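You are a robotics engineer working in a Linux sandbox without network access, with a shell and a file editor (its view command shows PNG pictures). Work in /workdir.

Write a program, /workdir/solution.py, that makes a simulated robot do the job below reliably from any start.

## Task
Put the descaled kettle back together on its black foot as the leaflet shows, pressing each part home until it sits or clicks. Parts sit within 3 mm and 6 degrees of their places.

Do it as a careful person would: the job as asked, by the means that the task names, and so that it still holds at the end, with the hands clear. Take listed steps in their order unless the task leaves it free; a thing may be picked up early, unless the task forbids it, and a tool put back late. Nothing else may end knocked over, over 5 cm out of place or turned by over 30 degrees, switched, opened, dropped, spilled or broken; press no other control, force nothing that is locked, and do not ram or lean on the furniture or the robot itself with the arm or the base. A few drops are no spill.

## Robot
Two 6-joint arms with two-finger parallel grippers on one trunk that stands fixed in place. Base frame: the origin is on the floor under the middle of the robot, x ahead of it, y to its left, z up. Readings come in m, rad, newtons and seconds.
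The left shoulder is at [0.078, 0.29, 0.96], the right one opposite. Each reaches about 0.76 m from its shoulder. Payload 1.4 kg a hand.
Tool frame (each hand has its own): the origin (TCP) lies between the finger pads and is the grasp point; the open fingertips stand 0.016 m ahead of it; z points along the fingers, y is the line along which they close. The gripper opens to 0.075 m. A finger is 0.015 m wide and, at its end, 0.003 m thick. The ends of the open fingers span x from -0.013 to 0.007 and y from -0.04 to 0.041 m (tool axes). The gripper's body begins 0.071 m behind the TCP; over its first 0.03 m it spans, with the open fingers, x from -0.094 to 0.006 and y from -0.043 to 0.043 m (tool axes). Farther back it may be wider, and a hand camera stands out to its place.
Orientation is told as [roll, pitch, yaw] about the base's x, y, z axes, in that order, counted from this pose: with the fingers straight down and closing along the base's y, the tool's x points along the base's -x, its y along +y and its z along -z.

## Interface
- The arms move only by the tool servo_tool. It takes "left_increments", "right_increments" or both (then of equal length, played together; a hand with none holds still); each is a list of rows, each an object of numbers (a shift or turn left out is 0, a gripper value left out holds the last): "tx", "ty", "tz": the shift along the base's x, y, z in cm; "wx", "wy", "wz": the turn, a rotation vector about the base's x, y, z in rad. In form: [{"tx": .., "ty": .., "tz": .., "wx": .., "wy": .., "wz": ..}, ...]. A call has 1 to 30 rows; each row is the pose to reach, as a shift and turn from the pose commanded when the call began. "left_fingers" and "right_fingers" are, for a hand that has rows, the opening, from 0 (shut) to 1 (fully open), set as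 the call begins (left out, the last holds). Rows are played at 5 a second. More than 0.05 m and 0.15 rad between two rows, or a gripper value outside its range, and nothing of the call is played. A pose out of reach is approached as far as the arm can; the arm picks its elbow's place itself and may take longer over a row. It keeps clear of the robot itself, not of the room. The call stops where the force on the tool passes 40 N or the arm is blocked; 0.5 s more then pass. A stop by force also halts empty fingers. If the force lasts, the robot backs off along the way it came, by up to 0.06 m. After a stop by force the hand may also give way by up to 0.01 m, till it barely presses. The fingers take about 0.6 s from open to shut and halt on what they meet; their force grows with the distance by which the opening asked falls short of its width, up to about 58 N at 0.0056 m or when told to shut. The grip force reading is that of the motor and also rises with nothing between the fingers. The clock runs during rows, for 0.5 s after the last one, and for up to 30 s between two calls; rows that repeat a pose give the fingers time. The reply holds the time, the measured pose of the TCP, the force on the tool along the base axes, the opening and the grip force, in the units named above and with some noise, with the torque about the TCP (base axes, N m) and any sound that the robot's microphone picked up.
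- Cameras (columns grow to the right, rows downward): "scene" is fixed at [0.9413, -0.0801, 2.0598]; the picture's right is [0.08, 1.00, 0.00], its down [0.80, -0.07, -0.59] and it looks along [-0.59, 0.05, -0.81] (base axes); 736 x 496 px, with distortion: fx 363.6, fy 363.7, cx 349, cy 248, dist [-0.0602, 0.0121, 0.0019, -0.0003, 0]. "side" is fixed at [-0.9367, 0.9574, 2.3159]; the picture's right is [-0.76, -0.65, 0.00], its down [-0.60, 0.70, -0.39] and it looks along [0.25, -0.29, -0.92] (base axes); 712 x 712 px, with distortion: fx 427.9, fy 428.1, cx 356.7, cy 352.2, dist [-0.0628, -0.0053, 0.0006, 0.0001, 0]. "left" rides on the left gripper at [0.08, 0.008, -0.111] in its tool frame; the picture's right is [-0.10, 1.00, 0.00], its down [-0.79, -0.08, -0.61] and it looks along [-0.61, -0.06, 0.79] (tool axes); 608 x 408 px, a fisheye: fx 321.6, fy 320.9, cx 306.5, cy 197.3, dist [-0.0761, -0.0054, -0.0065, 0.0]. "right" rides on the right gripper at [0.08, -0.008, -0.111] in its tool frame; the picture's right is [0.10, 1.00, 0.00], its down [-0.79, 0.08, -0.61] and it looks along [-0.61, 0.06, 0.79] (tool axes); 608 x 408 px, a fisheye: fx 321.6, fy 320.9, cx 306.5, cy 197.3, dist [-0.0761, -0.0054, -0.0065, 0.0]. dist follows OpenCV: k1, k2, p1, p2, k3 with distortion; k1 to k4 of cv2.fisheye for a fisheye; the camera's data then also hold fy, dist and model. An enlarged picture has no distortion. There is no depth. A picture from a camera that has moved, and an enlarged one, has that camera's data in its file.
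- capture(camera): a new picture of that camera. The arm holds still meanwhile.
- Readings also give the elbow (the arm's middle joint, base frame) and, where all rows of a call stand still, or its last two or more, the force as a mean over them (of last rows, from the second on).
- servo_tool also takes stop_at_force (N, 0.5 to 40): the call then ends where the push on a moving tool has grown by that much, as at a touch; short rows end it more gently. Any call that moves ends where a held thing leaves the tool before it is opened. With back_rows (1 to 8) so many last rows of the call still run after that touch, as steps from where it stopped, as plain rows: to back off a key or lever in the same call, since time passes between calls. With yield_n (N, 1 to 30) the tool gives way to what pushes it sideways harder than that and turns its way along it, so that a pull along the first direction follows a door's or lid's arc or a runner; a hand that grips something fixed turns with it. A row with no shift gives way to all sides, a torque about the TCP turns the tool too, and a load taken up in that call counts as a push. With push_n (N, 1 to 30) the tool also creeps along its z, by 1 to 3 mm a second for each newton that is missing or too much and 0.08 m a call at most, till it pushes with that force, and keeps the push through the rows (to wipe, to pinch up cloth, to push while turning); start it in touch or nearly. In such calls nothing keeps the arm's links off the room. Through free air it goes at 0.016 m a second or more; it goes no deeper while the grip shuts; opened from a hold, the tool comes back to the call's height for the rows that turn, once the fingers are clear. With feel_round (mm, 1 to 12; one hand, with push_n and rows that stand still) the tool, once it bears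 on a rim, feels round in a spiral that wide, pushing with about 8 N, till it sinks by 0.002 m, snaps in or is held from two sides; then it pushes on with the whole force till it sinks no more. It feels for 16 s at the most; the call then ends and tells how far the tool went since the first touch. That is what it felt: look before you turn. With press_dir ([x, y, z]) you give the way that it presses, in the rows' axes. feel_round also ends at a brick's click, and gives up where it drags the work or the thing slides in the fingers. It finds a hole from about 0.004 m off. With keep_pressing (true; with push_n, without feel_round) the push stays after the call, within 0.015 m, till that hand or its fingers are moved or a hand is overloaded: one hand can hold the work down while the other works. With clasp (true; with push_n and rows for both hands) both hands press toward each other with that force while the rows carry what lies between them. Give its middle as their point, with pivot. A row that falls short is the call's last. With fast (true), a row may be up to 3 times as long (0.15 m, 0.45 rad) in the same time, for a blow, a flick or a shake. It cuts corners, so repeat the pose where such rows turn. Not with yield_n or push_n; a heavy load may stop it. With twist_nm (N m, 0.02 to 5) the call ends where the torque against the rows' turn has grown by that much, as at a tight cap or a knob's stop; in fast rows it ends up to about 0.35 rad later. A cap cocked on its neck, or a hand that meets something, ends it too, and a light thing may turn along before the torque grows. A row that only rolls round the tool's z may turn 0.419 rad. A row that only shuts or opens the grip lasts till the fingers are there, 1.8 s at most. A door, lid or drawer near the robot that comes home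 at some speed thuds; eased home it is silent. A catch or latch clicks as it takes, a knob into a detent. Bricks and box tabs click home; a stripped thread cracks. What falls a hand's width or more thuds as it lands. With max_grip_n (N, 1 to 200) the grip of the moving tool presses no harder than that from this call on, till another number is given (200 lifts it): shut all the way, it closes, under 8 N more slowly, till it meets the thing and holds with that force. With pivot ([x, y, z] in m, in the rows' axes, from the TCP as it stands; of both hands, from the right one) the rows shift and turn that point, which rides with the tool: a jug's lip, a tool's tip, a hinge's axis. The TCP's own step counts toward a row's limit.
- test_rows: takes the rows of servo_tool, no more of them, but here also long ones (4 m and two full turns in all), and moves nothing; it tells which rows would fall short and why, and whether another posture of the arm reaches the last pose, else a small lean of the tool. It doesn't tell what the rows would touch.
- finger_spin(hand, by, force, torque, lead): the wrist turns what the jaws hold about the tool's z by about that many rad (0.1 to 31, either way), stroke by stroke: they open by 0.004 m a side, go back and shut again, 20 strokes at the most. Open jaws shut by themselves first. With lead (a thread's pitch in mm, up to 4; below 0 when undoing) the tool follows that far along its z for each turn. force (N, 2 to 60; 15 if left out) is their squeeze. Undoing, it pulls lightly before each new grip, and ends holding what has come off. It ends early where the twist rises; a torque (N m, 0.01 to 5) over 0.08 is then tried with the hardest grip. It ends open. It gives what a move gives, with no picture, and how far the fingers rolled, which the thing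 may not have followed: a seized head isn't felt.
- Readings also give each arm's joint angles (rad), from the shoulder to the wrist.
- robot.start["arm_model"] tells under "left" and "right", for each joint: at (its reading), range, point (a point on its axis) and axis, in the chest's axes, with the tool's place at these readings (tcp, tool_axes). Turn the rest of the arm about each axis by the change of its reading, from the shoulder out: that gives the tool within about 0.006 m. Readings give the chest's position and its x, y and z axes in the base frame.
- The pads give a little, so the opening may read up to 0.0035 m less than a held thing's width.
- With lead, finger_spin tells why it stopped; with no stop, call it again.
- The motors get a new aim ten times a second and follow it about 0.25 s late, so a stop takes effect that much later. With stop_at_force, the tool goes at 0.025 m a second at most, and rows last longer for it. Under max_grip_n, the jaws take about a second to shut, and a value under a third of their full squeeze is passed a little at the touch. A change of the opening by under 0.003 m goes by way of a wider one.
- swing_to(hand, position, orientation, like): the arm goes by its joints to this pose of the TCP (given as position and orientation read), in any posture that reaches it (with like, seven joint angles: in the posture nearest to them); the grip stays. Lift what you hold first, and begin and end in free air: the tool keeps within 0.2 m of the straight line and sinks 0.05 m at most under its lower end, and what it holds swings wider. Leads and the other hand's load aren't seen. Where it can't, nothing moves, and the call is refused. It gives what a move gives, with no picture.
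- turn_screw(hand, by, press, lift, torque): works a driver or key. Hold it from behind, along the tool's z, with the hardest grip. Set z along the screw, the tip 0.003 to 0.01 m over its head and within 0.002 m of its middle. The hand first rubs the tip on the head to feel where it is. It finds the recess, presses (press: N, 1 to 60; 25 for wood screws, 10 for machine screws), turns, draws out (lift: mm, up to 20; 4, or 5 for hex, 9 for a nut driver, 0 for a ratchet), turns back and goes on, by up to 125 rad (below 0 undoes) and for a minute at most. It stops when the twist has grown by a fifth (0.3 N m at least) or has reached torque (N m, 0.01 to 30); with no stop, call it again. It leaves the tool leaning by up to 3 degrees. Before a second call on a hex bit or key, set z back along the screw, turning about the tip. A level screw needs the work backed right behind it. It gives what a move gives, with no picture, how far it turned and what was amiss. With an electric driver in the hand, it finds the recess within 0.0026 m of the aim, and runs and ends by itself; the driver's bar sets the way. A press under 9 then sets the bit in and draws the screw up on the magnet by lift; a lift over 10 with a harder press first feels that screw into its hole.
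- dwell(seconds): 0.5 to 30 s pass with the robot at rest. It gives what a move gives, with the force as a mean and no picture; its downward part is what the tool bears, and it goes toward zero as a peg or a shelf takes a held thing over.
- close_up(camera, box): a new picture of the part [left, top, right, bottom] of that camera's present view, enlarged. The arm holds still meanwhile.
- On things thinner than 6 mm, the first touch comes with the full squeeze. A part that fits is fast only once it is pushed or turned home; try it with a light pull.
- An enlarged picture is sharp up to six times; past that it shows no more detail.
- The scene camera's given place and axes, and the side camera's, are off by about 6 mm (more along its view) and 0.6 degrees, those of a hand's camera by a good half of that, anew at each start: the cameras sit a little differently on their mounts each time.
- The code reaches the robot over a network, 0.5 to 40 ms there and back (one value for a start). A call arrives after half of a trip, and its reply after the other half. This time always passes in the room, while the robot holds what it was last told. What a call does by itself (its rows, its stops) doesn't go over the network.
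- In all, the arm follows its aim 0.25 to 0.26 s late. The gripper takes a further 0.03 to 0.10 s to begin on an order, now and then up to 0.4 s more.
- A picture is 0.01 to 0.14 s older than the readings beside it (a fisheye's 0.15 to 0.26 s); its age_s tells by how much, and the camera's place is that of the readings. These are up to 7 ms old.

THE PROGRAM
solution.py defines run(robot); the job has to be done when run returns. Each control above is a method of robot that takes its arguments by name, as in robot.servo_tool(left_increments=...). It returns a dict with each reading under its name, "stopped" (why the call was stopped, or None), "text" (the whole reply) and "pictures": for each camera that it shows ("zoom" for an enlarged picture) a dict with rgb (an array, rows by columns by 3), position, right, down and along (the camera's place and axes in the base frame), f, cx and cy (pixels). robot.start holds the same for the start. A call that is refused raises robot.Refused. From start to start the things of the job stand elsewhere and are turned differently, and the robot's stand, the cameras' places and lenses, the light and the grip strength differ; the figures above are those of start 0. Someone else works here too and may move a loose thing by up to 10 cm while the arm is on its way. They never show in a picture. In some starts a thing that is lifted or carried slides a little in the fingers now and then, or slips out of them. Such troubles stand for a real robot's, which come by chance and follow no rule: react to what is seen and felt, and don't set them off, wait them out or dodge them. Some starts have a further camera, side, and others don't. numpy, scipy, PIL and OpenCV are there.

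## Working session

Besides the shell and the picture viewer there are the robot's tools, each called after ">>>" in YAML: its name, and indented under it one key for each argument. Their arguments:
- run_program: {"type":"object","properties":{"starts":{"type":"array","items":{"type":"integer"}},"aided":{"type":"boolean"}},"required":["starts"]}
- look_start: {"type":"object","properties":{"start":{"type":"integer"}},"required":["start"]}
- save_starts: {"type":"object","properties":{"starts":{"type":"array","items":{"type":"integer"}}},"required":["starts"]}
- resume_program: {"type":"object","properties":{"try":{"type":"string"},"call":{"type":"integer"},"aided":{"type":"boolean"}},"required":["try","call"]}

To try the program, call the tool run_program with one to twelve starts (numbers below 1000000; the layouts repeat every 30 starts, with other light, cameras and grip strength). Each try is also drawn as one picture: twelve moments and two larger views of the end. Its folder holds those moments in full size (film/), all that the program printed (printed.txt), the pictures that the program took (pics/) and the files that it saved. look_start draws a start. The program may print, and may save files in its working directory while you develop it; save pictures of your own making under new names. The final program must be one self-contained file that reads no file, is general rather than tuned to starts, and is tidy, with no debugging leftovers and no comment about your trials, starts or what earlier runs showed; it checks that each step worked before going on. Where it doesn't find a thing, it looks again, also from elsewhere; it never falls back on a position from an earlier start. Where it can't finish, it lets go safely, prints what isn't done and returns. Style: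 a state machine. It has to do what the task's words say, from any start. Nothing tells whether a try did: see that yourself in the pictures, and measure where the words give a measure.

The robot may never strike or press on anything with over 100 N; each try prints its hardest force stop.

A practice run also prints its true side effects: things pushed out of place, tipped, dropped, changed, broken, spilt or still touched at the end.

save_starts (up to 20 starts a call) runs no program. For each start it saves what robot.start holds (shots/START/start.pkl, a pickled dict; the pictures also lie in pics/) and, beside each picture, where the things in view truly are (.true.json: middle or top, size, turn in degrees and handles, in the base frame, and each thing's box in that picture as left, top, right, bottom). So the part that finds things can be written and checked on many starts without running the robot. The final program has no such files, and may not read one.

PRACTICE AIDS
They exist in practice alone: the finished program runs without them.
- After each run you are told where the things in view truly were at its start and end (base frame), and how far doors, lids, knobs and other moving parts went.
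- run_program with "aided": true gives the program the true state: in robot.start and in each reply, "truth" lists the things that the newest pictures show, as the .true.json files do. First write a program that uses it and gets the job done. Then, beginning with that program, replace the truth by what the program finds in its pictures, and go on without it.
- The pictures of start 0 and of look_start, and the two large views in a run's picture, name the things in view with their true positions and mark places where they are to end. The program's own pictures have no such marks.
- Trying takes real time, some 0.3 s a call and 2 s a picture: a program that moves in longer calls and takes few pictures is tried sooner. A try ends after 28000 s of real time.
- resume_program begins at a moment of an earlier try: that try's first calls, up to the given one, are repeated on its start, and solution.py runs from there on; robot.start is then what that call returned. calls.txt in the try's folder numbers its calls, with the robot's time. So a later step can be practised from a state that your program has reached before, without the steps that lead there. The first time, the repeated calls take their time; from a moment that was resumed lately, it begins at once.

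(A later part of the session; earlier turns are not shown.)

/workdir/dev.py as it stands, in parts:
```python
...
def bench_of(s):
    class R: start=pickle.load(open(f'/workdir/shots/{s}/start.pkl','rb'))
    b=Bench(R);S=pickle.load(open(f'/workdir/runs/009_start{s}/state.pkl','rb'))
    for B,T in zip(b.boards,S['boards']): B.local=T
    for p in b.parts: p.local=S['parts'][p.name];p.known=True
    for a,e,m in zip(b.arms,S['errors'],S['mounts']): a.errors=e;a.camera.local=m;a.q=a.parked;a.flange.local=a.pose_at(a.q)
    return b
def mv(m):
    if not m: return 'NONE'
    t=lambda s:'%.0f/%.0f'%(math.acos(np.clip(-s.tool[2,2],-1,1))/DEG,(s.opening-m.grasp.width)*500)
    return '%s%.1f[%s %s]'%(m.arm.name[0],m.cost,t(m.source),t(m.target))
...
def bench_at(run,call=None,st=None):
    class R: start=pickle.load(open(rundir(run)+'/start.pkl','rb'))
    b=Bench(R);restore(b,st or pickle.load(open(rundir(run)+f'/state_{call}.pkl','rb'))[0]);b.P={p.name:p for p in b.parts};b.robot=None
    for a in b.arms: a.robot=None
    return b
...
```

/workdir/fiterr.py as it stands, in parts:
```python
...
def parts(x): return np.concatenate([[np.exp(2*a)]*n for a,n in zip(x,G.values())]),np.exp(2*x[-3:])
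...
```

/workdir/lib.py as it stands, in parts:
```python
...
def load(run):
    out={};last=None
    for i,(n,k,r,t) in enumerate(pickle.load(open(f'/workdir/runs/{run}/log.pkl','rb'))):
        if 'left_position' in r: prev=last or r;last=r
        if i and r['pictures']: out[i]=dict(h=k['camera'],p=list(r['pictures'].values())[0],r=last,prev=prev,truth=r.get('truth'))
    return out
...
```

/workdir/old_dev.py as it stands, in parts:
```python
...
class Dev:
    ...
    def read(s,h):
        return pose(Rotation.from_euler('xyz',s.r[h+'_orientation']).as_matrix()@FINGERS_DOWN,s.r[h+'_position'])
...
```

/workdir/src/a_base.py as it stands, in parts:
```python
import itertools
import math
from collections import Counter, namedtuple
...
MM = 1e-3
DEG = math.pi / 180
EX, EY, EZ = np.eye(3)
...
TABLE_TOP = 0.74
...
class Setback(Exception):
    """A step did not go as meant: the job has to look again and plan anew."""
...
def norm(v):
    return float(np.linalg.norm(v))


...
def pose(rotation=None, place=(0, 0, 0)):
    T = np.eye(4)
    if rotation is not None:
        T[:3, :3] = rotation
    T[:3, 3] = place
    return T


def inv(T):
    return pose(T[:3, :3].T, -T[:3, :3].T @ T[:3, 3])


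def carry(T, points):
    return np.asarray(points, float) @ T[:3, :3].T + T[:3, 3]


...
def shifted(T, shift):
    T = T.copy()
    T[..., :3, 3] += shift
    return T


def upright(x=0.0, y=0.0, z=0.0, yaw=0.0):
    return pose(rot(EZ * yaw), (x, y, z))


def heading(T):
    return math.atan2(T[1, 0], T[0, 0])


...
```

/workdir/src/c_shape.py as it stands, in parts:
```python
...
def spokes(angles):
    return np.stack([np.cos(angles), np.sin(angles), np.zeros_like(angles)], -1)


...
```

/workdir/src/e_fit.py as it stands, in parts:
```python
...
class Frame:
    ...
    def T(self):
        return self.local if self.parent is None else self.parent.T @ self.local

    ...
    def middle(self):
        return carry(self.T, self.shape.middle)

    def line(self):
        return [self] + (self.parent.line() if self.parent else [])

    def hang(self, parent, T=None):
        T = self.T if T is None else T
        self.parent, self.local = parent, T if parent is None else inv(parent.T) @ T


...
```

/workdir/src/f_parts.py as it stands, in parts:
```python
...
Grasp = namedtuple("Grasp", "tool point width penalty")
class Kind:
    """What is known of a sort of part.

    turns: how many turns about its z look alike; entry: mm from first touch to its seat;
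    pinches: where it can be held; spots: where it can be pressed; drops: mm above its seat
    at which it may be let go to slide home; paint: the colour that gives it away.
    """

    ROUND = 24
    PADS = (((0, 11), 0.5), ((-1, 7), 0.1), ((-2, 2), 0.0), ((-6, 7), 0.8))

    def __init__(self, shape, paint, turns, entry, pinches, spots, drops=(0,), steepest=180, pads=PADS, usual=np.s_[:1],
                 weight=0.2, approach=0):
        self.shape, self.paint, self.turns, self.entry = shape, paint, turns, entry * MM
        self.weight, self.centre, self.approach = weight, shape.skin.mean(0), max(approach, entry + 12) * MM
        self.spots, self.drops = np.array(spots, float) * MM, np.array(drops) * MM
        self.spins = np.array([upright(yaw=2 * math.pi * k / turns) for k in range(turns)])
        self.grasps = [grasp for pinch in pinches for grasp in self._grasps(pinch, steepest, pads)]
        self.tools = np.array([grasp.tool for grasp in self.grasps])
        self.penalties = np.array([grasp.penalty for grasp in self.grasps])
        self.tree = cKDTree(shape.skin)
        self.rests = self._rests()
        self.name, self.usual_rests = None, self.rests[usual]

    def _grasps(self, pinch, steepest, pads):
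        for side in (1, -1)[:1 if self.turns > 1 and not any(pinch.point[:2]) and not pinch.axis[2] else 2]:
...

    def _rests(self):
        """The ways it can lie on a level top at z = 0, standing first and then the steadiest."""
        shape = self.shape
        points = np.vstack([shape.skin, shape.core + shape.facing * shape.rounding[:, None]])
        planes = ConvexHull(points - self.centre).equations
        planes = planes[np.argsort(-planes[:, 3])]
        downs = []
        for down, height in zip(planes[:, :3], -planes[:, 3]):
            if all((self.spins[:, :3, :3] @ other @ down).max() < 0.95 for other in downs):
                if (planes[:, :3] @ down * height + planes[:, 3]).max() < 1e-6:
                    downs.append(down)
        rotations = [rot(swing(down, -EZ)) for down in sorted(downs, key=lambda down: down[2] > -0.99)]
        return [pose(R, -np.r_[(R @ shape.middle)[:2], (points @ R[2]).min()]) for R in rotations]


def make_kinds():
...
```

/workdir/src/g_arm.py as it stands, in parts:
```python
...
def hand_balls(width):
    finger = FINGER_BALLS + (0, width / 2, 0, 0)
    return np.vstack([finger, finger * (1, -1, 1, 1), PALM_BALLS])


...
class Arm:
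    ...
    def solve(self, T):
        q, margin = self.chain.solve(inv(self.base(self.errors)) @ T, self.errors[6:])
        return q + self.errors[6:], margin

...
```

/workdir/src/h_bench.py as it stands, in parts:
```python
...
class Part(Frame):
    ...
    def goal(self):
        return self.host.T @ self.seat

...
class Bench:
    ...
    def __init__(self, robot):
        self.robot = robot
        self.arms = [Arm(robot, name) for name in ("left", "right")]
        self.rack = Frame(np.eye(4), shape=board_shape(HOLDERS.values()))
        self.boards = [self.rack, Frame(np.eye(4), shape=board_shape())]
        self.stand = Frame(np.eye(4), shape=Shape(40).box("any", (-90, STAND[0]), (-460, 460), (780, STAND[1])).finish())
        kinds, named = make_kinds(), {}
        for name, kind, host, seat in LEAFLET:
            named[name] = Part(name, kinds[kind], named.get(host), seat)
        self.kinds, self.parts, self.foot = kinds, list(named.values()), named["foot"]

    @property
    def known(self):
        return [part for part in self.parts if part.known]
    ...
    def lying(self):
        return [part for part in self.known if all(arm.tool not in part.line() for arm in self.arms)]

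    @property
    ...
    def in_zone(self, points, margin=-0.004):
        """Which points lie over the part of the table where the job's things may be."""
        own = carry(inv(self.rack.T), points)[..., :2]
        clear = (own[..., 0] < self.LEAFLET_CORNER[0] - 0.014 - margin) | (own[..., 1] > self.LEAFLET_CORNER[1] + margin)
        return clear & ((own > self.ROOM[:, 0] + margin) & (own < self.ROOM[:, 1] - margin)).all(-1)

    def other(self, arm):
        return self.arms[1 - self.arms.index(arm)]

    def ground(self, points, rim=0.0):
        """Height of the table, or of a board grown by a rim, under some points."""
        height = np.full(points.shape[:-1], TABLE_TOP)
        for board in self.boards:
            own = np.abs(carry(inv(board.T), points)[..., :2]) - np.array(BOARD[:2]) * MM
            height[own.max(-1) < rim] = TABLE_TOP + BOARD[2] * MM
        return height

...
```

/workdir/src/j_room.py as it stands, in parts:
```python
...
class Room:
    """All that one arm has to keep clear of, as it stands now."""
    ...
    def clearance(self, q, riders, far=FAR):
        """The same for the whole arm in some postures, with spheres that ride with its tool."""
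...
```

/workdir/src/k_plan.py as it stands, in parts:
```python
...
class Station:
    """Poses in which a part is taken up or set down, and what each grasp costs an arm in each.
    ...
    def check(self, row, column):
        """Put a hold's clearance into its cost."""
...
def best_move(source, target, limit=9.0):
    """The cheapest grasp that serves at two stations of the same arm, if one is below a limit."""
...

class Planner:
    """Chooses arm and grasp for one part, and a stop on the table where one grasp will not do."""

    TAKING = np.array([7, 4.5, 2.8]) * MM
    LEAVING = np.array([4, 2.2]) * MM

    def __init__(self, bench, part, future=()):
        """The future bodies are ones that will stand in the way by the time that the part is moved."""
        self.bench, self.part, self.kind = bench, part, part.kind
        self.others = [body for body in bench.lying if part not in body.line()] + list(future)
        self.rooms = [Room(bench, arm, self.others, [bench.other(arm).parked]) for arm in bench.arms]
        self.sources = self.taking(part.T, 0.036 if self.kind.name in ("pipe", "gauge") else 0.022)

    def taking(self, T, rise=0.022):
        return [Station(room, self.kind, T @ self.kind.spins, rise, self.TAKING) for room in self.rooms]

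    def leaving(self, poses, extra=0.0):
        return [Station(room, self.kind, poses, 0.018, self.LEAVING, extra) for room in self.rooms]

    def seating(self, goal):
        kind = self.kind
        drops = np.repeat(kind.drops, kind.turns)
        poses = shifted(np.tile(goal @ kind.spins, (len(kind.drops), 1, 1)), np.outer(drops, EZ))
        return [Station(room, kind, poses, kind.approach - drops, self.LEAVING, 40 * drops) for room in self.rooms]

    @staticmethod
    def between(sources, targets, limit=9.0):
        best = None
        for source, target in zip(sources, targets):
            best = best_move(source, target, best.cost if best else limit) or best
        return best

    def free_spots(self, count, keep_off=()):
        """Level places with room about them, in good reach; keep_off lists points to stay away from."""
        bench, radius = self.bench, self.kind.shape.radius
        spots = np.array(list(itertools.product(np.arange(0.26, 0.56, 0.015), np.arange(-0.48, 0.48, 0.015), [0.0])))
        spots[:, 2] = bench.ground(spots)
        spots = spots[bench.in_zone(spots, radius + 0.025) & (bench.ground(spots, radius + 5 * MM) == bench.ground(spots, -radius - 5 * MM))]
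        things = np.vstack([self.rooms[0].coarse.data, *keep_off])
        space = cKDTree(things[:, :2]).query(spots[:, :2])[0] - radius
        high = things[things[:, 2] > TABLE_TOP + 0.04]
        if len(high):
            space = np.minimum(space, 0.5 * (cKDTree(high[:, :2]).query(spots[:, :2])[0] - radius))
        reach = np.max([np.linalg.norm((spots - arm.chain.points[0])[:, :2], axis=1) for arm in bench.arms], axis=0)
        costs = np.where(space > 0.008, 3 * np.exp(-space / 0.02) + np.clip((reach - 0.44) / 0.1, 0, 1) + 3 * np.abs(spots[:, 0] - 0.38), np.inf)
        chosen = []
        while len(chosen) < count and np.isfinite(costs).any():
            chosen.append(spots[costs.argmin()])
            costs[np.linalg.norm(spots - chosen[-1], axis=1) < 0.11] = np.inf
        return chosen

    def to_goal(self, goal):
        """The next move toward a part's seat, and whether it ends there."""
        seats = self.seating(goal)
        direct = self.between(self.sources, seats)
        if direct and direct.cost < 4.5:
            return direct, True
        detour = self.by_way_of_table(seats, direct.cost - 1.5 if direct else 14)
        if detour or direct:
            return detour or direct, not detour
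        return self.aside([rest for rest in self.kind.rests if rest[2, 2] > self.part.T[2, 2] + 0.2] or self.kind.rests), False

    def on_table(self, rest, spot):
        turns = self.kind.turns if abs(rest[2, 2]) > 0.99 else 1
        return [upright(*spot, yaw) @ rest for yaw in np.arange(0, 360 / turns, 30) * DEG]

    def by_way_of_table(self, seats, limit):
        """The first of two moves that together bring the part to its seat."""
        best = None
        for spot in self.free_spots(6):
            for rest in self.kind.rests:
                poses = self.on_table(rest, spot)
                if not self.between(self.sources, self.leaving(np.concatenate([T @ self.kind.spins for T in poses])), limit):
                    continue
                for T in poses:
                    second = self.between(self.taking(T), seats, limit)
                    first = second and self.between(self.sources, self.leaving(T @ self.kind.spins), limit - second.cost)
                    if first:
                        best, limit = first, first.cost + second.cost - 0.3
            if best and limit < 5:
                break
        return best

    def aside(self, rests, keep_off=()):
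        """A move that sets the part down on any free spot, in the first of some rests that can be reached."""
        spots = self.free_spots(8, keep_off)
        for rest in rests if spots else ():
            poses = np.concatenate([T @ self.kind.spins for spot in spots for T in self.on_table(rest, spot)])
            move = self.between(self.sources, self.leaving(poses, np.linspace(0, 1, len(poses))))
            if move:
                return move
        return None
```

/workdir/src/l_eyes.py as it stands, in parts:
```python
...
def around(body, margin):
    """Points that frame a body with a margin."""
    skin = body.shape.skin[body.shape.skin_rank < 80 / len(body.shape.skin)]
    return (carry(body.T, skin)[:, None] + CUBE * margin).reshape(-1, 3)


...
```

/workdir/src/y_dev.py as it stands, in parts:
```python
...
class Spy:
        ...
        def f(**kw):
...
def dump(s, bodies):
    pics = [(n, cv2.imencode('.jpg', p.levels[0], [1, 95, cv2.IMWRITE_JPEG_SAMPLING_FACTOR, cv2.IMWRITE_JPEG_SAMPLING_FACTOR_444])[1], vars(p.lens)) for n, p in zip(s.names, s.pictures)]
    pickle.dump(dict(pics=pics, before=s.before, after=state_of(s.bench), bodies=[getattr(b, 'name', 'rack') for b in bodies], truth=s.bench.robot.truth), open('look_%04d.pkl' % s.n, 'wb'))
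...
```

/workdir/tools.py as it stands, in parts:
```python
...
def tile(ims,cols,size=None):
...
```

```bash
cd /workdir && python3 - <<'E'
s=open('src/f_parts.py').read()
s=s.replace("((-6, 7), 0.8))","((-6, 7), 0.8), ((2.5, 12), 1.1), ((-3.5, 12), 1.0))")
s=s.replace('''        self.name, self.usual_rests = None, self.rests[usual]
''','''        self.name, self.usual_rests = None, self.rests[usual]
        self.steady_rests = [rest for rest in self.rests if self._tipping_angle(rest) > 10 * DEG]
''')
s=s.replace('''    def _rests(self):''','''    def _tipping_angle(self, rest):
        points = carry(rest, np.vstack([self.shape.skin, self.shape.core])) - carry(rest, self.centre)
        depth = -points[:, 2].min()
        base = points[points[:, 2] < 0.6 * MM - depth] @ spokes(np.arange(16) * math.pi / 8).T
        return math.atan2(base.max(0).min(), depth)

    def _rests(self):''')
open('src/f_parts.py','w').write(s)
s=open('src/k_plan.py').read()
s=s.replace("self.kind.rests","self.kind.steady_rests")
open('src/k_plan.py','w').write(s)
E
cat > /tmp/p.py <<'E'
exec(open('/workdir/dev.py').read())
if sys.argv[1]=='0':
  for k in make_kinds().values(): print(k.name,[('%.0f'%(math.acos(r[2,2])/DEG),'%.0f'%(k._tipping_angle(r)/DEG)) for r in k.rests])
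out={}
for s in map(int,sys.argv[1:]):
    b=bench_of(s);P=b.parts;T0=[p.T for p in P];x=max(.33,b.rack.T[0,3]-.12);mid=(b.boards[0].T[1,3]+b.boards[1].T[1,3])/2
    src={}
    for i,p in enumerate(P):
        if i: src[i]=Planner(b,p).sources
        p.known=False
    for yaw in range(0,360,30):
        y=np.clip(-.03*math.sin(yaw*DEG)-.01,mid-.07,mid+.07)
        for p in P: p.known=False
        P[0].local=upright(x,y,TABLE_TOP,yaw*DEG);P[0].known=True;row=[]
        for i,p in enumerate(P):
            if i:
                p.hang(None,T0[i]);pl=Planner(b,p);m=pl.between(src[i],pl.seating(p.goal));row.append(m.cost if m else 9)
                p.hang(p.host,p.goal);p.known=True
        out[s,yaw]=row
    pickle.dump(out,open('/tmp/site%s.pkl'%sys.argv[1],'wb'))
E
(python3 /tmp/p.py 0 3 5 6 9 & python3 /tmp/p.py 10 12 14 17 18; wait); python3 - <<'E'
import pickle,numpy as np
np.set_printoptions(precision=1,suppress=True,linewidth=200)
o={**pickle.load(open('/tmp/site0.pkl','rb')),**pickle.load(open('/tmp/site10.pkl','rb'))}
print('    blk th1 th2 pla sea jug pip fil gau han swi cap len lid kno')
for yaw in range(0,360,30):
    A=np.array([v for k,v in o.items() if k[1]==yaw]);print('%3d'%yaw,A.mean(0),'%.1f'%A.sum(1).mean(),(A>8).sum(0))
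for s in sorted({k[0] for k in o}):
    A=np.array([v for k,v in o.items() if k[0]==s]);print('%3d'%s,A.min(0),A.sum(1).argmin()*30,'%.1f'%A.sum(1).min())
E
```

```text
foot [('0', '66'), ('178', '55'), ('90', '18'), ('90', '18'), ('90', '6'), ('108', '4'), ('90', '6')]
block [('0', '65'), ('180', '64'), ('90', '25'), ('90', '10')]
thermostat [('0', '35'), ('180', '47'), ('90', '13'), ('73', '16')]
plate [('0', '85'), ('180', '22'), ('152', '11')]
seal [('0', '80'), ('180', '80'), ('90', '9')]
jug [('0', '41'), ('90', '17'), ('90', '18'), ('96', '31'), ('90', '10'), ('90', '11'), ('88', '15'), ('180', '40'), ('106', '4'), ('48', '7'), ('133', '4'), ('104', '2')]
pipe [('0', '8'), ('90', '58'), ('180', '8')]
filter [('0', '1'), ('90', '78'), ('67', '37'), ('90', '25'), ('90', '25'), ('90', '2'), ('90', '2'), ('180', '9')]
gauge [('0', '7'), ('90', '41'), ('180', '7')]
handle [('88', '45'), ('88', '45'), ('87', '28'), ('75', '25'), ('180', '12')]
switch [('0', '22'), ('180', '46'), ('57', '19'), ('57', '19'), ('90', '1'), ('90', '1'), ('34', '11'), ('34', '11'), ('90', '1'), ('90', '1')]
cap [('0', '24'), ('180', '50'), ('57', '34'), ('50', '28'), ('47', '6'), ('47', '6')]
lens [('0', '14'), ('90', '27'), ('180', '28')]
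lid [('0', '83'), ('180', '14'), ('161', '9')]
knob [('0', '57'), ('180', '55'), ('90', '14')]
    blk th1 th2 pla sea jug pip fil gau han swi cap len lid kno
  0 [3.  1.3 3.  0.4 1.2 1.7 0.9 5.6 0.8 9.  2.6 2.  2.6 1.1 1.7] 36.8 [ 2  0  2  0  0  1  0  5  0 10  1  0  0  0  1]
 30 [3.  1.3 3.  0.4 1.2 1.  0.9 6.3 0.4 9.  3.3 2.  2.6 1.1 1.7] 37.1 [ 2  0  2  0  0  0  0  6  0 10  2  0  0  0  1]
 60 [3.  1.3 3.  0.4 1.2 1.8 0.9 7.  0.6 5.6 2.7 1.9 2.5 1.1 1.6] 34.7 [2 0 2 0 0 1 0 7 0 5 1 0 0 0 1]
 90 [3.  1.3 3.1 0.4 1.2 2.8 0.8 4.8 0.9 8.5 3.2 1.8 2.5 1.1 1.6] 37.1 [2 0 2 0 0 2 0 3 0 9 2 0 0 0 1]
120 [3.  1.3 3.  0.4 1.2 3.5 0.7 5.4 1.1 9.  1.7 1.8 2.4 1.1 1.6] 37.4 [ 2  0  2  0  0  3  0  4  0 10  0  0  0  0  1]
150 [3.  1.3 3.  0.4 1.2 2.8 0.8 9.  1.1 8.6 1.3 1.7 2.1 1.1 1.7] 39.3 [ 2  0  2  0  0  2  0 10  0  9  0  0  0  0  1]
180 [3.  1.3 3.1 0.4 1.2 4.2 0.6 9.  1.1 8.1 2.4 1.6 2.1 1.1 1.7] 40.8 [ 2  0  2  0  0  4  0 10  0  8  1  0  0  0  1]
210 [3.  1.3 3.  0.4 1.1 3.2 0.5 9.  0.8 5.5 1.7 1.5 2.1 1.1 1.7] 36.0 [ 2  0  2  0  0  3  0 10  0  5  0  0  0  0  1]
240 [3.  1.4 3.  0.4 1.1 2.5 0.5 6.7 0.5 8.3 1.7 1.5 2.1 1.1 1.7] 35.5 [2 0 2 0 0 2 0 6 0 9 0 0 0 0 1]
270 [3.1 1.4 3.  0.4 1.2 3.1 0.7 6.5 0.8 9.  2.5 1.6 2.1 1.1 1.7] 38.0 [ 2  0  2  0  0  3  0  6  0 10  1  0  0  0  1]
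300 [3.1 1.4 3.  0.4 1.2 1.7 0.9 6.9 1.4 9.  1.5 1.9 2.3 1.1 1.7] 37.5 [ 2  0  2  0  0  1  0  7  0 10  0  0  0  0  1]
330 [3.1 1.4 3.  0.4 1.2 2.5 0.9 5.1 1.4 8.3 1.8 2.  2.5 1.1 1.7] 36.2 [2 0 2 0 0 2 0 4 0 9 0 0 0 0 1]
  0 [1.7 1.2 1.3 0.3 1.1 0.3 0.6 2.8 0.4 2.1 1.  2.2 2.5 1.1 0.9] 210 26.8
  3 [1.2 1.1 1.3 0.2 1.1 0.4 0.3 2.7 0.2 9.  1.3 1.4 2.1 0.9 0.3] 0 26.6
  5 [2.  1.2 2.7 0.4 1.2 0.4 0.7 9.  0.6 9.  2.3 1.4 2.9 2.1 1. ] 240 38.6
  6 [1.5 1.2 9.  0.2 1.1 0.5 0.7 9.  0.5 1.9 1.  1.4 1.7 1.  0.5] 210 32.4
  9 [1.2 1.2 1.2 0.2 1.1 1.2 0.4 2.1 0.3 1.9 1.  1.8 1.9 0.9 1.2] 60 19.9
 10 [1.2 1.7 1.7 0.2 1.2 0.6 0.4 1.7 0.3 9.  1.5 1.4 1.7 0.8 1.2] 270 25.8
 12 [9.  1.2 9.  0.9 1.1 1.7 0.8 1.7 0.6 1.9 1.1 1.8 1.9 1.3 0.8] 0 44.3
 14 [1.3 1.8 1.2 1.  1.1 0.3 0.4 4.9 0.3 9.  0.9 1.4 1.5 0.8 9. ] 90 36.5
 17 [2.2 1.2 1.2 0.3 1.2 2.  0.4 2.3 0.3 4.5 0.9 1.2 2.3 0.9 0.7] 90 27.7
 18 [9.  1.4 1.3 0.3 1.2 0.7 0.5 4.8 0.3 2.1 1.1 1.4 2.1 0.8 0.8] 210 33.5
```

```bash
cd /workdir && cat > /tmp/p2.py <<'E'
exec(open('/workdir/dev.py').read())
for s in (0,3,5,9,10,14):
    b=bench_of(s);P=b.parts;x=max(.33,b.rack.T[0,3]-.12);h=P[10]
    for p in P[:10]: p.known=False
    src=Planner(b,h).sources
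    ok=[]
    for S in src:
        for r,c in zip(*np.nonzero(np.isfinite(S.costs))): S.check(r,c)
        ok.append(np.isfinite(S.costs[0]))
    d=lambda c:(tuple((h.kind.grasps[c].point/MM).astype(int).tolist()),tuple(h.kind.tools[c][:3,2].round(1).tolist()),tuple(h.kind.tools[c][:3,1].round().astype(int).tolist()))
    print(s,h.T[:3,3],'up',h.T[2,:3],'z dir %.0f'%(math.atan2(h.T[1,2],h.T[0,2])/DEG),[o.sum() for o in ok],sorted({d(c)[1:] for c in np.flatnonzero(ok[0]|ok[1]) if d(c)[1][2]<-.3}))
    if s: continue
    for yaw in (0,30,60,90,180,270):
        P[0].local=upright(x,-.02,TABLE_TOP,yaw*DEG);P[0].known=True
        for p in P[1:10]: p.hang(p.host,p.goal);p.known=True
        for S in Planner(b,h).seating(h.goal):
            k=np.isfinite(S.costs[0])&ok[1];n=k.sum()
            for c in np.flatnonzero(k): S.check(0,c)
            print('  ',yaw,S.room.arm.name,n,sorted({d(c)[1:] for c in np.flatnonzero(np.isfinite(S.costs[0])&ok[1])}))
E
python3 /tmp/p2.py
```

```text
0 [ 0.39 -0.29  0.76] up [-0.09  0.99 -0.09] z dir 131 [np.int64(42), np.int64(236)] [((0.0, -0.9, -0.5), (-1, 0, 0)), ((0.0, -0.9, -0.5), (1, 0, 0)), ((0.0, -0.8, -0.6), (-1, 0, 0)), ((0.0, -0.7, -0.7), (-1, 0, 0))]
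   0 left 34 [((0.0, -0.9, -0.3), (1, 0, 0))]
   0 right 0 []
   30 left 24 [((0.0, -0.9, -0.3), (1, 0, 0))]
   30 right 0 []
   60 left 18 [((0.0, -0.9, -0.3), (1, 0, 0))]
   60 right 41 [((0.0, -0.8, -0.6), (-1, 0, 0)), ((0.0, -0.7, -0.7), (-1, 0, 0))]
   90 left 24 [((0.0, -0.9, -0.3), (1, 0, 0))]
   90 right 34 [((0.0, -0.9, -0.3), (1, 0, 0))]
   180 left 0 []
   180 right 24 [((0.0, -0.9, -0.3), (1, 0, 0))]
   270 left 0 []
   270 right 0 []
3 [ 0.25 -0.12  0.75] up [-0.02  1.    0.02] z dir 1 [np.int64(42), np.int64(77)] [((0.0, -0.9, -0.5), (1, 0, 0))]
5 [0.57 0.08 0.75] up [-0.07  1.   -0.  ] z dir -62 [np.int64(16), np.int64(0)] []
9 [0.45 0.01 0.75] up [0.02 1.   0.03] z dir -178 [np.int64(117), np.int64(105)] [((0.0, -0.9, -0.5), (-1, 0, 0)), ((0.0, -0.8, -0.6), (-1, 0, 0)), ((0.0, -0.7, -0.7), (-1, 0, 0))]
10 [ 0.26 -0.37  0.76] up [-0.01  1.    0.02] z dir 25 [np.int64(0), np.int64(68)] [((0.0, -0.9, -0.5), (1, 0, 0))]
14 [ 0.29 -0.49  0.76] up [-0.05  1.   -0.08] z dir 145 [np.int64(0), np.int64(54)] []
```

```bash
cd /workdir && cat > /tmp/p2.py <<'E'
exec(open('/workdir/dev.py').read())
b=bench_of(0);P=b.parts;x=max(.33,b.rack.T[0,3]-.12);h=P[10]
print(b.arms[0].chain.limits.T)
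cs=[c for c,g in enumerate(h.kind.grasps) if np.allclose(g.tool[:3,2],(0,-.707,-.707),atol=.01) and np.allclose(carry(inv(g.tool),g.point)/MM,(0,0,11)) and abs(g.point[2]-.055)<1e-4]
for yaw in range(0,360,30):
    P[0].local=upright(x,-.02,TABLE_TOP,yaw*DEG);P[0].known=True
    for p in P[1:10]: p.hang(p.host,p.goal);p.known=True
    o=[]
    for S in Planner(b,h).seating(h.goal):
        for c in cs:
            T=h.goal@h.kind.tools[c];q,m=S.room.arm.solve(T)
            o.append('%s cam%+.0f '%(S.room.arm.name[0],T[2,0])+('%s %.1f'%(q.round(1),S.room.clearance(q,hand_balls(.022))/MM) if m>-.3 else '-'))
    print(yaw,' | '.join(o))
E
python3 /tmp/p2.py
```

```text
[[-2.58 -1.54  0.03 -1.54  0.03 -2.06]
 [ 3.02  2.06  3.05  1.54  3.11  2.06]]
0 l cam-1 [ 0.5  0.9  1.3  0.6  0.9 -0.9] -3.7 | l cam+1 [0.4 0.9 1.5 0.5 0.8 2.1] 9.2 | r cam-1 - | r cam+1 -
30 l cam-1 [ 0.5  0.6  1.8  0.1  1.2 -0.4] -3.7 | l cam+1 - | r cam-1 - | r cam+1 -
60 l cam-1 [ 0.5  0.4  2.1 -0.2  1.6  0. ] -3.8 | l cam+1 - | r cam-1 [1.  1.1 0.9 1.1 2.3 1.4] -3.8 | r cam+1 [ 1.1  1.2  0.9  1.1  2.3 -1.5] 9.2
90 l cam-1 [ 0.7  0.3  2.2 -0.   2.1  0.6] -3.7 | l cam+1 - | r cam-1 [1.  0.7 1.6 0.4 2.2 0.9] -3.8 | r cam+1 [ 1.2  0.7  1.8  0.3  2.3 -2.1] 9.2
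120 l cam-1 [0.9 0.5 1.9 0.6 2.3 1.4] -3.8 | l cam+1 [ 1.1  0.6  1.9  0.6  2.3 -1.5] -3.0 | r cam-1 [ 1.   0.4  2.1 -0.1  1.9  0.4] -3.8 | r cam+1 -
150 l cam-1 [1.  0.8 1.4 1.4 2.2 2.2] -3.8 | l cam+1 [ 1.2  1.1  1.1  1.5  2.2 -0.8] 8.7 | r cam-1 [ 0.9  0.3  2.3 -0.2  1.5 -0.1] -3.8 | r cam+1 -
180 l cam-1 - | l cam+1 - | r cam-1 [ 0.7  0.2  2.3  0.   1.  -0.7] -3.8 | r cam+1 [ 0.5  0.3  2.5 -0.2  0.9  2.2] 9.2
210 l cam-1 - | l cam+1 - | r cam-1 [ 0.5  0.4  2.   0.8  0.8 -1.6] -3.8 | r cam+1 [0.3 0.6 2.  0.8 0.8 1.3] 9.2
240 l cam-1 - | l cam+1 - | r cam-1 - | r cam+1 [0.3 1.  1.2 1.5 1.  0.6] 9.2
270 l cam-1 - | l cam+1 - | r cam-1 - | r cam+1 -
300 l cam-1 - | l cam+1 - | r cam-1 - | r cam+1 -
330 l cam-1 - | l cam+1 - | r cam-1 - | r cam+1 -
```

```bash
cd /workdir && cat > /tmp/p2.py <<'E'
exec(open('/workdir/dev.py').read())
b=bench_of(0);P=b.parts;h=P[10];f=P[8];a=b.arms[1];a.errors*=0;b.arms[0].errors*=0
def pick(p,z,pt,yax):
    return [g.tool for g in p.kind.grasps if np.allclose(g.tool[:3,2],z,atol=.01) and np.allclose(carry(inv(g.tool),g.point)/MM,(0,0,11)) and np.allclose(g.point/MM,pt) and g.tool[2,0]*yax>0][0]
sn=lambda d:math.sin(d*DEG);cs=lambda d:math.cos(d*DEG)
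G={'h45/35':upright(.095,0,.039)@pick(h,(0,-sn(45),-cs(45)),(0,0,35),1),'h45/75':upright(.095,0,.039)@pick(h,(0,-sn(45),-cs(45)),(0,0,75),1),'h55/55':upright(.095,0,.039)@pick(h,(0,-sn(55),-cs(55)),(0,0,55),1),
 'f20up':upright(-.044,0,.122)@pick(f,(sn(20),0,-cs(20)),(0,0,45),1),'f35up':upright(-.044,0,.122)@pick(f,(sn(35),0,-cs(35)),(0,0,45),1),'f27dn':upright(-.044,0,.122)@pick(f,(sn(27),0,-cs(27)),(0,0,45),-1)}
ys=np.arange(-180,180,10);print('         ',' '.join('%3d'%(y//10) for y in ys))
for k,T in G.items():
  for r in (.33,.40,.47):
    m=a.solve(np.array([upright(*(a.chain.points[0][:2]+(r,0)),TABLE_TOP,y*DEG)@T for y in ys]))[1]
    print('%6s %2d'%(k,r*100),' '.join('%3d'%(x*100) if x>0 else '  .' for x in m))
b=bench_at('017',512);f=b.P['limescale filter'];S=Planner(b,f).seating(f.goal)
for s in S:
    res={}
    for r,c in zip(*np.nonzero(np.isfinite(s.costs))):
        g=f.kind.grasps[c]
        if g.tool[0,2]>.1:
            s.check(r,c)
            if np.isfinite(s.costs[r,c]): k=(tuple((g.point/MM).astype(int).tolist()),round(math.asin(g.tool[0,2])/DEG),'up' if g.tool[2,0]>0 else 'dn');res[k]=min(res.get(k,(99,)),(round(float(s.costs[r,c]+g.penalty),1),int(r)))
    print(s.room.arm.name,res)
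E
python3 /tmp/p2.py
```

```text
          -18 -17 -16 -15 -14 -13 -12 -11 -10  -9  -8  -7  -6  -5  -4  -3  -2  -1   0   1   2   3   4   5   6   7   8   9  10  11  12  13  14  15  16  17
h45/35 33  64  46  31  18   5   .   .   .   .   .   .   .   .   .   .   .   .  12  32  53  63  45  26   7   .   .   .   .   .   .   .   .   2  33  53  71
h45/35 40  57  35  16   .   .   .   .   .   .   .   .   .   .   .   .   .   .   .   .  20  44  35  14   .   .   .   .   .   .   .   .   .   .  24  58  78
h45/35 47  45  18   .   .   .   .   .   .   .   .   .   .   .   .   .   .   .   .   .   .   .  27   6   .   .   .   .   .   .   .   .   .   .  14  47  74
h45/75 33  49  34  20   7   .   .   .   .   .   .   .   .   .   .   .   .   .   2  22  43  63  45  26   7   .   .   .   .   .   .   .   .   2  37  56  68
h45/75 40  44  24   6   .   .   .   .   .   .   .   .   .   .   .   .   .   .   .   .  17  42  35  14   .   .   .   .   .   .   .   .   .   .  24  58  68
h45/75 47  34   8   .   .   .   .   .   .   .   .   .   .   .   .   .   .   .   .   .   .   .  27   6   .   .   .   .   .   .   .   .   .   .  14  47  62
h55/55 33  45  27  11   .   .   .   .   .   .   .   .   .   .   .   .   .   .   .  13  39  59  51  28   5   .   .   .   .   .   .   .   .   5  36  58  67
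h55/55 40  38  15   .   .   .   .   .   .   .   .   .   .   .   .   .   .   .   .   .  10  41  37  12   .   .   .   .   .   .   .   .   .   .  28  58  64
h55/55 47  26   .   .   .   .   .   .   .   .   .   .   .   .   .   .   .   .   .   .   .   .  26   2   .   .   .   .   .   .   .   .   .   .  14  53  61
 f20up 33   .   .   .   .   .   .   6  15  24  33  42  51  41  21   .   .   .   .   .   .   .   .   .  21  41  51  42  33  24  15   6   .   .   .   .   .
 f20up 40   .   .   .   .   .   .   .   .   8  21  34  46  32  12   .   .   .   .   .   .   .   .   .  12  32  46  34  21   8   .   .   .   .   .   .   .
 f20up 47   .   .   .   .   .   .   .   .   .   .  16  33  25   5   .   .   .   .   .   .   .   .   .   5  26  33  15   .   .   .   .   .   .   .   .   .
 f35up 33   .   .   .   .   .   .   .   .   8  22  36  50  56  34  10   .   .   .   .   .   .   .  10  34  56  50  36  22   8   .   .   .   .   .   .   .
 f35up 40   .   .   .   .   .   .   .   .   .   9  29  48  42  19   .   .   .   .   .   .   .   .   .  19  42  48  29   9   .   .   .   .   .   .   .   .
 f35up 47   .   .   .   .   .   .   .   .   .   .  12  38  33  10   .   .   .   .   .   .   .   .   .  10  33  38  12   .   .   .   .   .   .   .   .   .
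 f27dn 33   .   .   .   .   .   .   .   .   3  20  39  49  60  69  78  85  80  78  77  78  80  85  78  69  60  49  39  20   3   .   .   .   .   .   .   .
 f27dn 40   .   .   .   .   .   .   .   .   5  18  31  44  56  68  78  86  92  95  96  95  92  86  78  68  57  44  31  18   5   .   .   .   .   .   .   .
 f27dn 47   .   .   .   .   .   .   .   .   .   .  13  30  45  58  65  71  75  77  78  77  75  71  65  58  45  30  13   .   .   .   .   .   .   .   .   .
left {}
right {((0, 0, 45), 10, 'dn'): (1.6, 2), ((11, 0, 45), 35, 'dn'): (2.3, 0), ((11, 0, 45), 27, 'dn'): (1.9, 0), ((11, 0, 45), 20, 'dn'): (1.5, 0), ((11, 0, 45), 10, 'dn'): (1.2, 0), ((0, 0, 45), 45, 'dn'): (1.6, 2), ((0, 0, 45), 35, 'dn'): (1.4, 2), ((0, 0, 45), 27, 'dn'): (1.3, 2), ((0, 0, 45), 20, 'dn'): (1.4, 2), ((0, 0, 45), 80, 'dn'): (3.6, 2), ((0, 0, 45), 70, 'dn'): (2.9, 2), ((0, 0, 45), 63, 'dn'): (2.4, 2), ((0, 0, 45), 55, 'dn'): (2.0, 2), ((0, 0, 25), 10, 'dn'): (3.6, 2)}
```

```bash
cd /workdir && python3 - <<'E'
s=open('src/a_base.py').read()
s=s.replace("import itertools\n","import copy\nimport itertools\n")
open('src/a_base.py','w').write(s)

s=open('src/f_parts.py').read()
s=s.replace("drops=(0,), steepest","drops=(0, 2, 4), steepest")
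s=s.replace('''    def _tipping_angle(self''','''    def held_by(self, grasp):
        """The same kind with one grasp only."""
        kind = copy.copy(self)
        kind.grasps, kind.tools, kind.penalties = [grasp], grasp.tool[None], np.zeros(1)
        return kind

    def _tipping_angle(self''')
open('src/f_parts.py','w').write(s)

s=open('src/k_plan.py').read()
a=s.index("class Planner:")
s=s[:a]+'''class Planner:
    """Chooses arm and grasp for one part, and a stop on the table where one grasp will not do.

    For a part that is in a hand already, it keeps to that hand and its hold.
    """

    TAKING = np.array([7, 4.5, 2.8]) * MM
    LEAVING = np.array([4, 2.2]) * MM

    def __init__(self, bench, part):
        self.bench, self.part, self.kind = bench, part, part.kind
        others = [body for body in bench.lying if part not in body.line()]
        self.rooms = [Room(bench, arm, others, [bench.other(arm).parked]) for arm in bench.arms]
        holder = bench.holder(part)
        if holder:
            tool = inv(part.local)
            self.kind = part.kind.held_by(Grasp(tool, tool[:3, 3], holder.width + MM, 0.0))
        self.sources = self.taking(self.kind, part.T)
        for source in self.sources if holder else ():
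            source.costs, source.stops = np.full((1, 1), 0.0 if source.room.arm is holder else np.inf), {(0, 0): None}

    def taking(self, kind, T):
        skin = carry(T, kind.shape.skin)
        things = self.rooms[0].coarse.data
        beside = things[cKDTree(skin[:, :2]).query(things[:, :2], distance_upper_bound=0.008)[0] < 1, 2]
        rise = np.clip(beside.max(initial=0) + 0.014 - skin[:, 2].min(), 0.022, 0.05)
        return [Station(room, kind, T @ kind.spins, rise, self.TAKING) for room in self.rooms]

    def leaving(self, poses, extra=0.0):
        return [Station(room, self.kind, poses, 0.018, self.LEAVING, extra) for room in self.rooms]

    def seating(self, kind, goal):
        drops = np.repeat(kind.drops, kind.turns)
        poses = shifted(np.tile(goal @ kind.spins, (len(kind.drops), 1, 1)), np.outer(drops, EZ))
        return [Station(room, kind, poses, kind.approach - drops, self.LEAVING, np.minimum(150 * drops, 0.5 + 20 * drops))
                for room in self.rooms]

    @staticmethod
    def between(sources, targets, limit=9.0):
        best = None
        for source, target in zip(sources, targets):
            best = best_move(source, target, best.cost if best else limit) or best
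        return best

    def free_spots(self, count, keep_off=()):
        """Level places with room about them, in good reach; keep_off lists points to stay away from."""
        bench, radius = self.bench, self.kind.shape.radius
        spots = np.array(list(itertools.product(np.arange(0.26, 0.56, 0.015), np.arange(-0.48, 0.48, 0.015), [0.0])))
        spots[:, 2] = bench.ground(spots)
        spots = spots[bench.in_zone(spots, radius + 0.025) & (bench.ground(spots, radius + 5 * MM) == bench.ground(spots, -radius - 5 * MM))]
        things = np.vstack([self.rooms[0].coarse.data, bench.kettle_at(bench.site), *keep_off])
        space = cKDTree(things[:, :2]).query(spots[:, :2])[0] - radius
        high = things[things[:, 2] > TABLE_TOP + 0.04]
        space = np.minimum(space, 0.5 * (cKDTree(high[:, :2]).query(spots[:, :2])[0] - radius))
        reach = np.max([np.linalg.norm((spots - arm.chain.points[0])[:, :2], axis=1) for arm in bench.arms], axis=0)
        costs = np.where(space > 0.008, 3 * np.exp(-space / 0.02) + np.clip((reach - 0.44) / 0.1, 0, 1) + 3 * np.abs(spots[:, 0] - 0.38), np.inf)
        chosen = []
        while len(chosen) < count and np.isfinite(costs).any():
            chosen.append(spots[costs.argmin()])
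            costs[np.linalg.norm(spots - chosen[-1], axis=1) < 0.11] = np.inf
        return chosen

    def to_goal(self, goal):
        """The next move toward a part's seat, and whether it ends there."""
        direct = self.between(self.sources, self.seating(self.kind, goal))
        if direct and direct.cost < 5.5:
            return direct, True
        detour = self.by_way_of_table(self.seating(self.part.kind, goal), direct.cost - 1.5 if direct else 14)
        if detour or direct:
            return detour or direct, not detour
        rests = self.kind.steady_rests
        return self.aside([rest for rest in rests if rest[2, 2] > self.part.T[2, 2] + 0.2] + self.rests_by_likeness()), False

    def rests_by_likeness(self):
        return sorted(self.kind.steady_rests, key=lambda rest: -((rest @ self.kind.spins)[:, 2, :3] @ self.part.T[2, :3]).max())

    def on_table(self, rest, spot):
        turns = self.kind.turns if abs(rest[2, 2]) > 0.99 else 1
        return [upright(*spot, yaw) @ rest for yaw in np.arange(0, 360 / turns, 30) * DEG]

    def by_way_of_table(self, seats, limit):
        """The first of two moves that together bring the part to its seat."""
        best = None
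        for spot in self.free_spots(6):
            for rest in self.rests_by_likeness():
                poses = self.on_table(rest, spot)
                if not self.between(self.sources, self.leaving(np.concatenate([T @ self.kind.spins for T in poses])), limit):
                    continue
                for T in poses:
                    second = self.between(self.taking(self.part.kind, T), seats, limit)
                    first = second and self.between(self.sources, self.leaving(T @ self.kind.spins), limit - second.cost)
                    if first:
                        best, limit = first, first.cost + second.cost - 0.3
            if best and limit < 5:
                break
        return best

    def aside(self, rests=None, keep_off=()):
        """A move that sets the part down on any free spot, in the first of some rests that can be reached."""
        spots = self.free_spots(8, keep_off)
        for rest in rests or self.rests_by_likeness() if spots else ():
            poses = np.concatenate([T @ self.kind.spins for spot in spots for T in self.on_table(rest, spot)])
            move = self.between(self.sources, self.leaving(poses, np.linspace(0, 1, len(poses))))
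            if move:
                return move
        return None


def in_the_way(bench, site):
    """The loose parts that lie where the kettle would stand, or too near it to be taken later."""
    kettle = cKDTree(bench.kettle_at(site)[:, :2])
    skins = {part: carry(part.T, part.shape.skin) for part in bench.lying if part is not bench.foot}
    return [part for part, skin in skins.items()
            if kettle.query(skin[:, :2])[0].min() < (0.05 if skin[:, 2].max() > TABLE_TOP + 0.06 else 0.018)]


def choose_site(bench):
    """Where the foot is to stand: on the bare table in reach of both arms, turned so that the right one can put in the handle."""
    shoulder = bench.arms[1].chain.points[0]
    choices = []
    for x, y in itertools.product(np.arange(0.33, 0.46, 0.015), np.arange(-0.09, 0.05, 0.015)):
        spot = np.array([x, y, TABLE_TOP])
        if bench.in_zone(spot, 0.068) and bench.ground(spot, 0.066) < TABLE_TOP + MM:
            away = (spot - shoulder)[:2]
            site = upright(*spot, math.atan2(away[1], away[0]) + np.interp(norm(away), (0.33, 0.47), (29, 40)) * DEG)
            strain = (max(norm((spot - arm.chain.points[0])[:2]) - reach for arm, reach in zip(bench.arms, (0.38, 0.35))) / 0.06) ** 2
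            choices.append((strain + 0.6 * len(in_the_way(bench, site)), site))
    if not choices:
        raise Setback("there is no room for the kettle between the boards")
    return min(choices, key=lambda choice: choice[0])[1]
'''
open('src/k_plan.py','w').write(s)

s=open('src/h_bench.py').read()
s=s.replace('''named["foot"]

''','''named["foot"]
        self.site = None

''',1)
s=s.replace('''if all(arm.tool not in part.line() for arm in self.arms)]
''','''if not self.holder(part)]

    def holder(self, part):
        return next((arm for arm in self.arms if arm.tool in part.line()), None)

    def kettle_at(self, T):
        """Points on the finished kettle, with its foot at a pose."""
        poses = {self.foot: T}
        for part in self.parts[1:]:
            poses[part] = poses[part.host] @ part.seat
        return np.vstack([carry(poses[part], part.shape.skin[part.shape.skin_rank < 0.1]) for part in self.parts])
''')
open('src/h_bench.py','w').write(s)
E
cat > src/n_job.py <<'E'


# --------------------------------------------------------------------- job

def next_move(bench, due):
    """The part to move next for the sake of the one that is due, its move, and whether that ends at its place."""
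    held = next((arm.held for arm in bench.arms if arm.held), None)
    if held and held is not due:
        return held, Planner(bench, held).aside(), False
    for part in in_the_way(bench, bench.site) if due is bench.foot and not held else ():
        move = Planner(bench, part).aside()
        if move:
            return part, move, False
    move, final = Planner(bench, due).to_goal(due.goal if due.host else bench.site)
    if move or held:
        return due, move, final
    skin = carry(due.T, due.shape.skin)
    apart = {part: part.kind.tree.query(carry(inv(part.T), skin[::5]))[0].min() - part.middle[2] + TABLE_TOP
             for part in bench.lying if not part.seated and part is not due}
    for part in sorted(apart, key=apart.get):
        move = apart[part] < 0.05 and Planner(bench, part).aside(keep_off=[around(due, 0.05)])
        if move:
            return part, move, False
    return due, None, False
E
cat > /tmp/p.py <<'E'
exec(open('/workdir/dev.py').read())
for s in map(int,sys.argv[1:]):
    t=time.time();b=bench_of(s);b.site=choose_site(b);o=['%d site %s %.0f'%(s,b.site[:2,3],heading(b.site)/DEG)]
    for due in b.parts:
        for k in range(5):
            p,m,f=next_move(b,due)
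            if not m: o.append('%s NONE at %s up %s'%(due.name,due.T[:3,3],due.T[2,:3]));break
            if not f or m.cost>3.3: o.append('%s%s %s'%(p.kind.name,'' if f else '>%s/%.0f'%(m.target.part[:2,3],math.acos(m.target.part[2,2]-1e-9)/DEG),mv(m)))
            p.local=m.target.tool@inv(inv(p.T)@m.source.tool)
            if f: break
        due.hang(due.host,due.goal if due.host else b.site);due.seated=True
    print('; '.join(o),'%.0fs'%(time.time()-t),flush=True)
E
(python3 /tmp/p.py 0 3 5 6 9 & python3 /tmp/p.py 10 12 14 17 18; wait)
```

```text
0 site [ 0.41 -0.01] 78; plate>[0.56 0.35]/0 l0.6[20/7 20/4]; filter>[ 0.53 -0.43]/67 r1.1[11/7 12/4]; filter>[ 0.52 -0.43]/67 r1.0[4/7 4/4] 16s
10 site [ 0.33 -0.01] 80; block>[0.41 0.27]/0 l1.4[0/7 0/4]; lens>[0.38 0.45]/0 l1.0[32/7 27/4]; limescale filter NONE at [0.21 0.01 0.74] up [-0.91  0.02  0.41]; handle>[ 0.45 -0.05]/88 r2.2[21/7 22/4]; handle>[ 0.45 -0.05]/88 r2.4[22/7 22/4]; handle>[ 0.45 -0.05]/88 r2.4[22/7 22/4]; handle>[ 0.45 -0.05]/88 r2.4[22/7 22/4]; handle>[ 0.45 -0.05]/88 r2.4[22/7 22/4]; switch>[0.38 0.32]/34 r1.8[19/7 54/4] 32s
3 site [ 0.33 -0.01] 80; plate>[0.41 0.23]/0 l0.2[0/7 0/4]; filter>[ 0.44 -0.14]/67 r1.9[31/7 32/4]; handle>[ 0.5  -0.09]/88 r1.3[9/7 8/4]; handle>[ 0.5  -0.09]/88 r1.1[2/7 2/4]; handle>[ 0.5  -0.09]/88 r1.1[2/7 2/4]; handle>[ 0.5  -0.09]/88 r1.1[2/7 2/4]; handle>[ 0.5  -0.09]/88 r1.1[2/7 2/4]; switch l4.1[45/7 45/2] 42s
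5 site [ 0.39 -0.01] 78; plate>[0.49 0.17]/0 l0.3[0/7 0/4]; limescale filter NONE at [ 0.6  -0.13  0.74] up [-0.92 -0.04  0.4 ]; handle>[0.45 0.31]/88 l2.2[35/7 37/4]; handle l4.2[18/7 70/4] 18s
6 site [ 0.38 -0.01] 79; thermostat>[0.38 0.26]/0 l0.5[20/7 20/4]; plate>[0.44 0.32]/0 l0.2[0/7 0/4]; thermostat>[0.38 0.22]/73 l3.1[11/5 17/4]; filter>[ 0.54 -0.06]/90 r3.0[19/7 20/4]; filter>[0.37 0.24]/90 r2.6[47/7 47/4]; filter>[0.36 0.48]/90 l1.1[2/7 2/4]; filter>[0.36 0.48]/90 l1.1[2/7 2/4]; filter>[0.36 0.48]/90 l1.1[2/7 2/4] 31s
9 site [ 0.36 -0.01] 79; filter>[0.35 0.3 ]/67 l0.2[4/7 3/4]; handle>[0.53 0.27]/88 l0.8[2/7 2/4]; filter>[ 0.5  -0.11]/67 l2.4[50/7 50/4]; handle>[0.51 0.27]/88 l0.8[2/7 2/4]; handle r3.5[53/7 35/4] 24sTraceback (most recent call last):
  File "/tmp/p.py", line 8, in <module>
    if not f or m.cost>3.3: o.append('%s%s %s'%(p.kind.name,'' if f else '>%s/%.0f'%(m.target.part[:2,3],math.acos(m.target.part[2,2]-1e-9)/DEG),mv(m)))
                                                                                                         ~~~~~~~~~^^^^^^^^^^^^^^^^^^^^^^^^^
ValueError: math domain error
```

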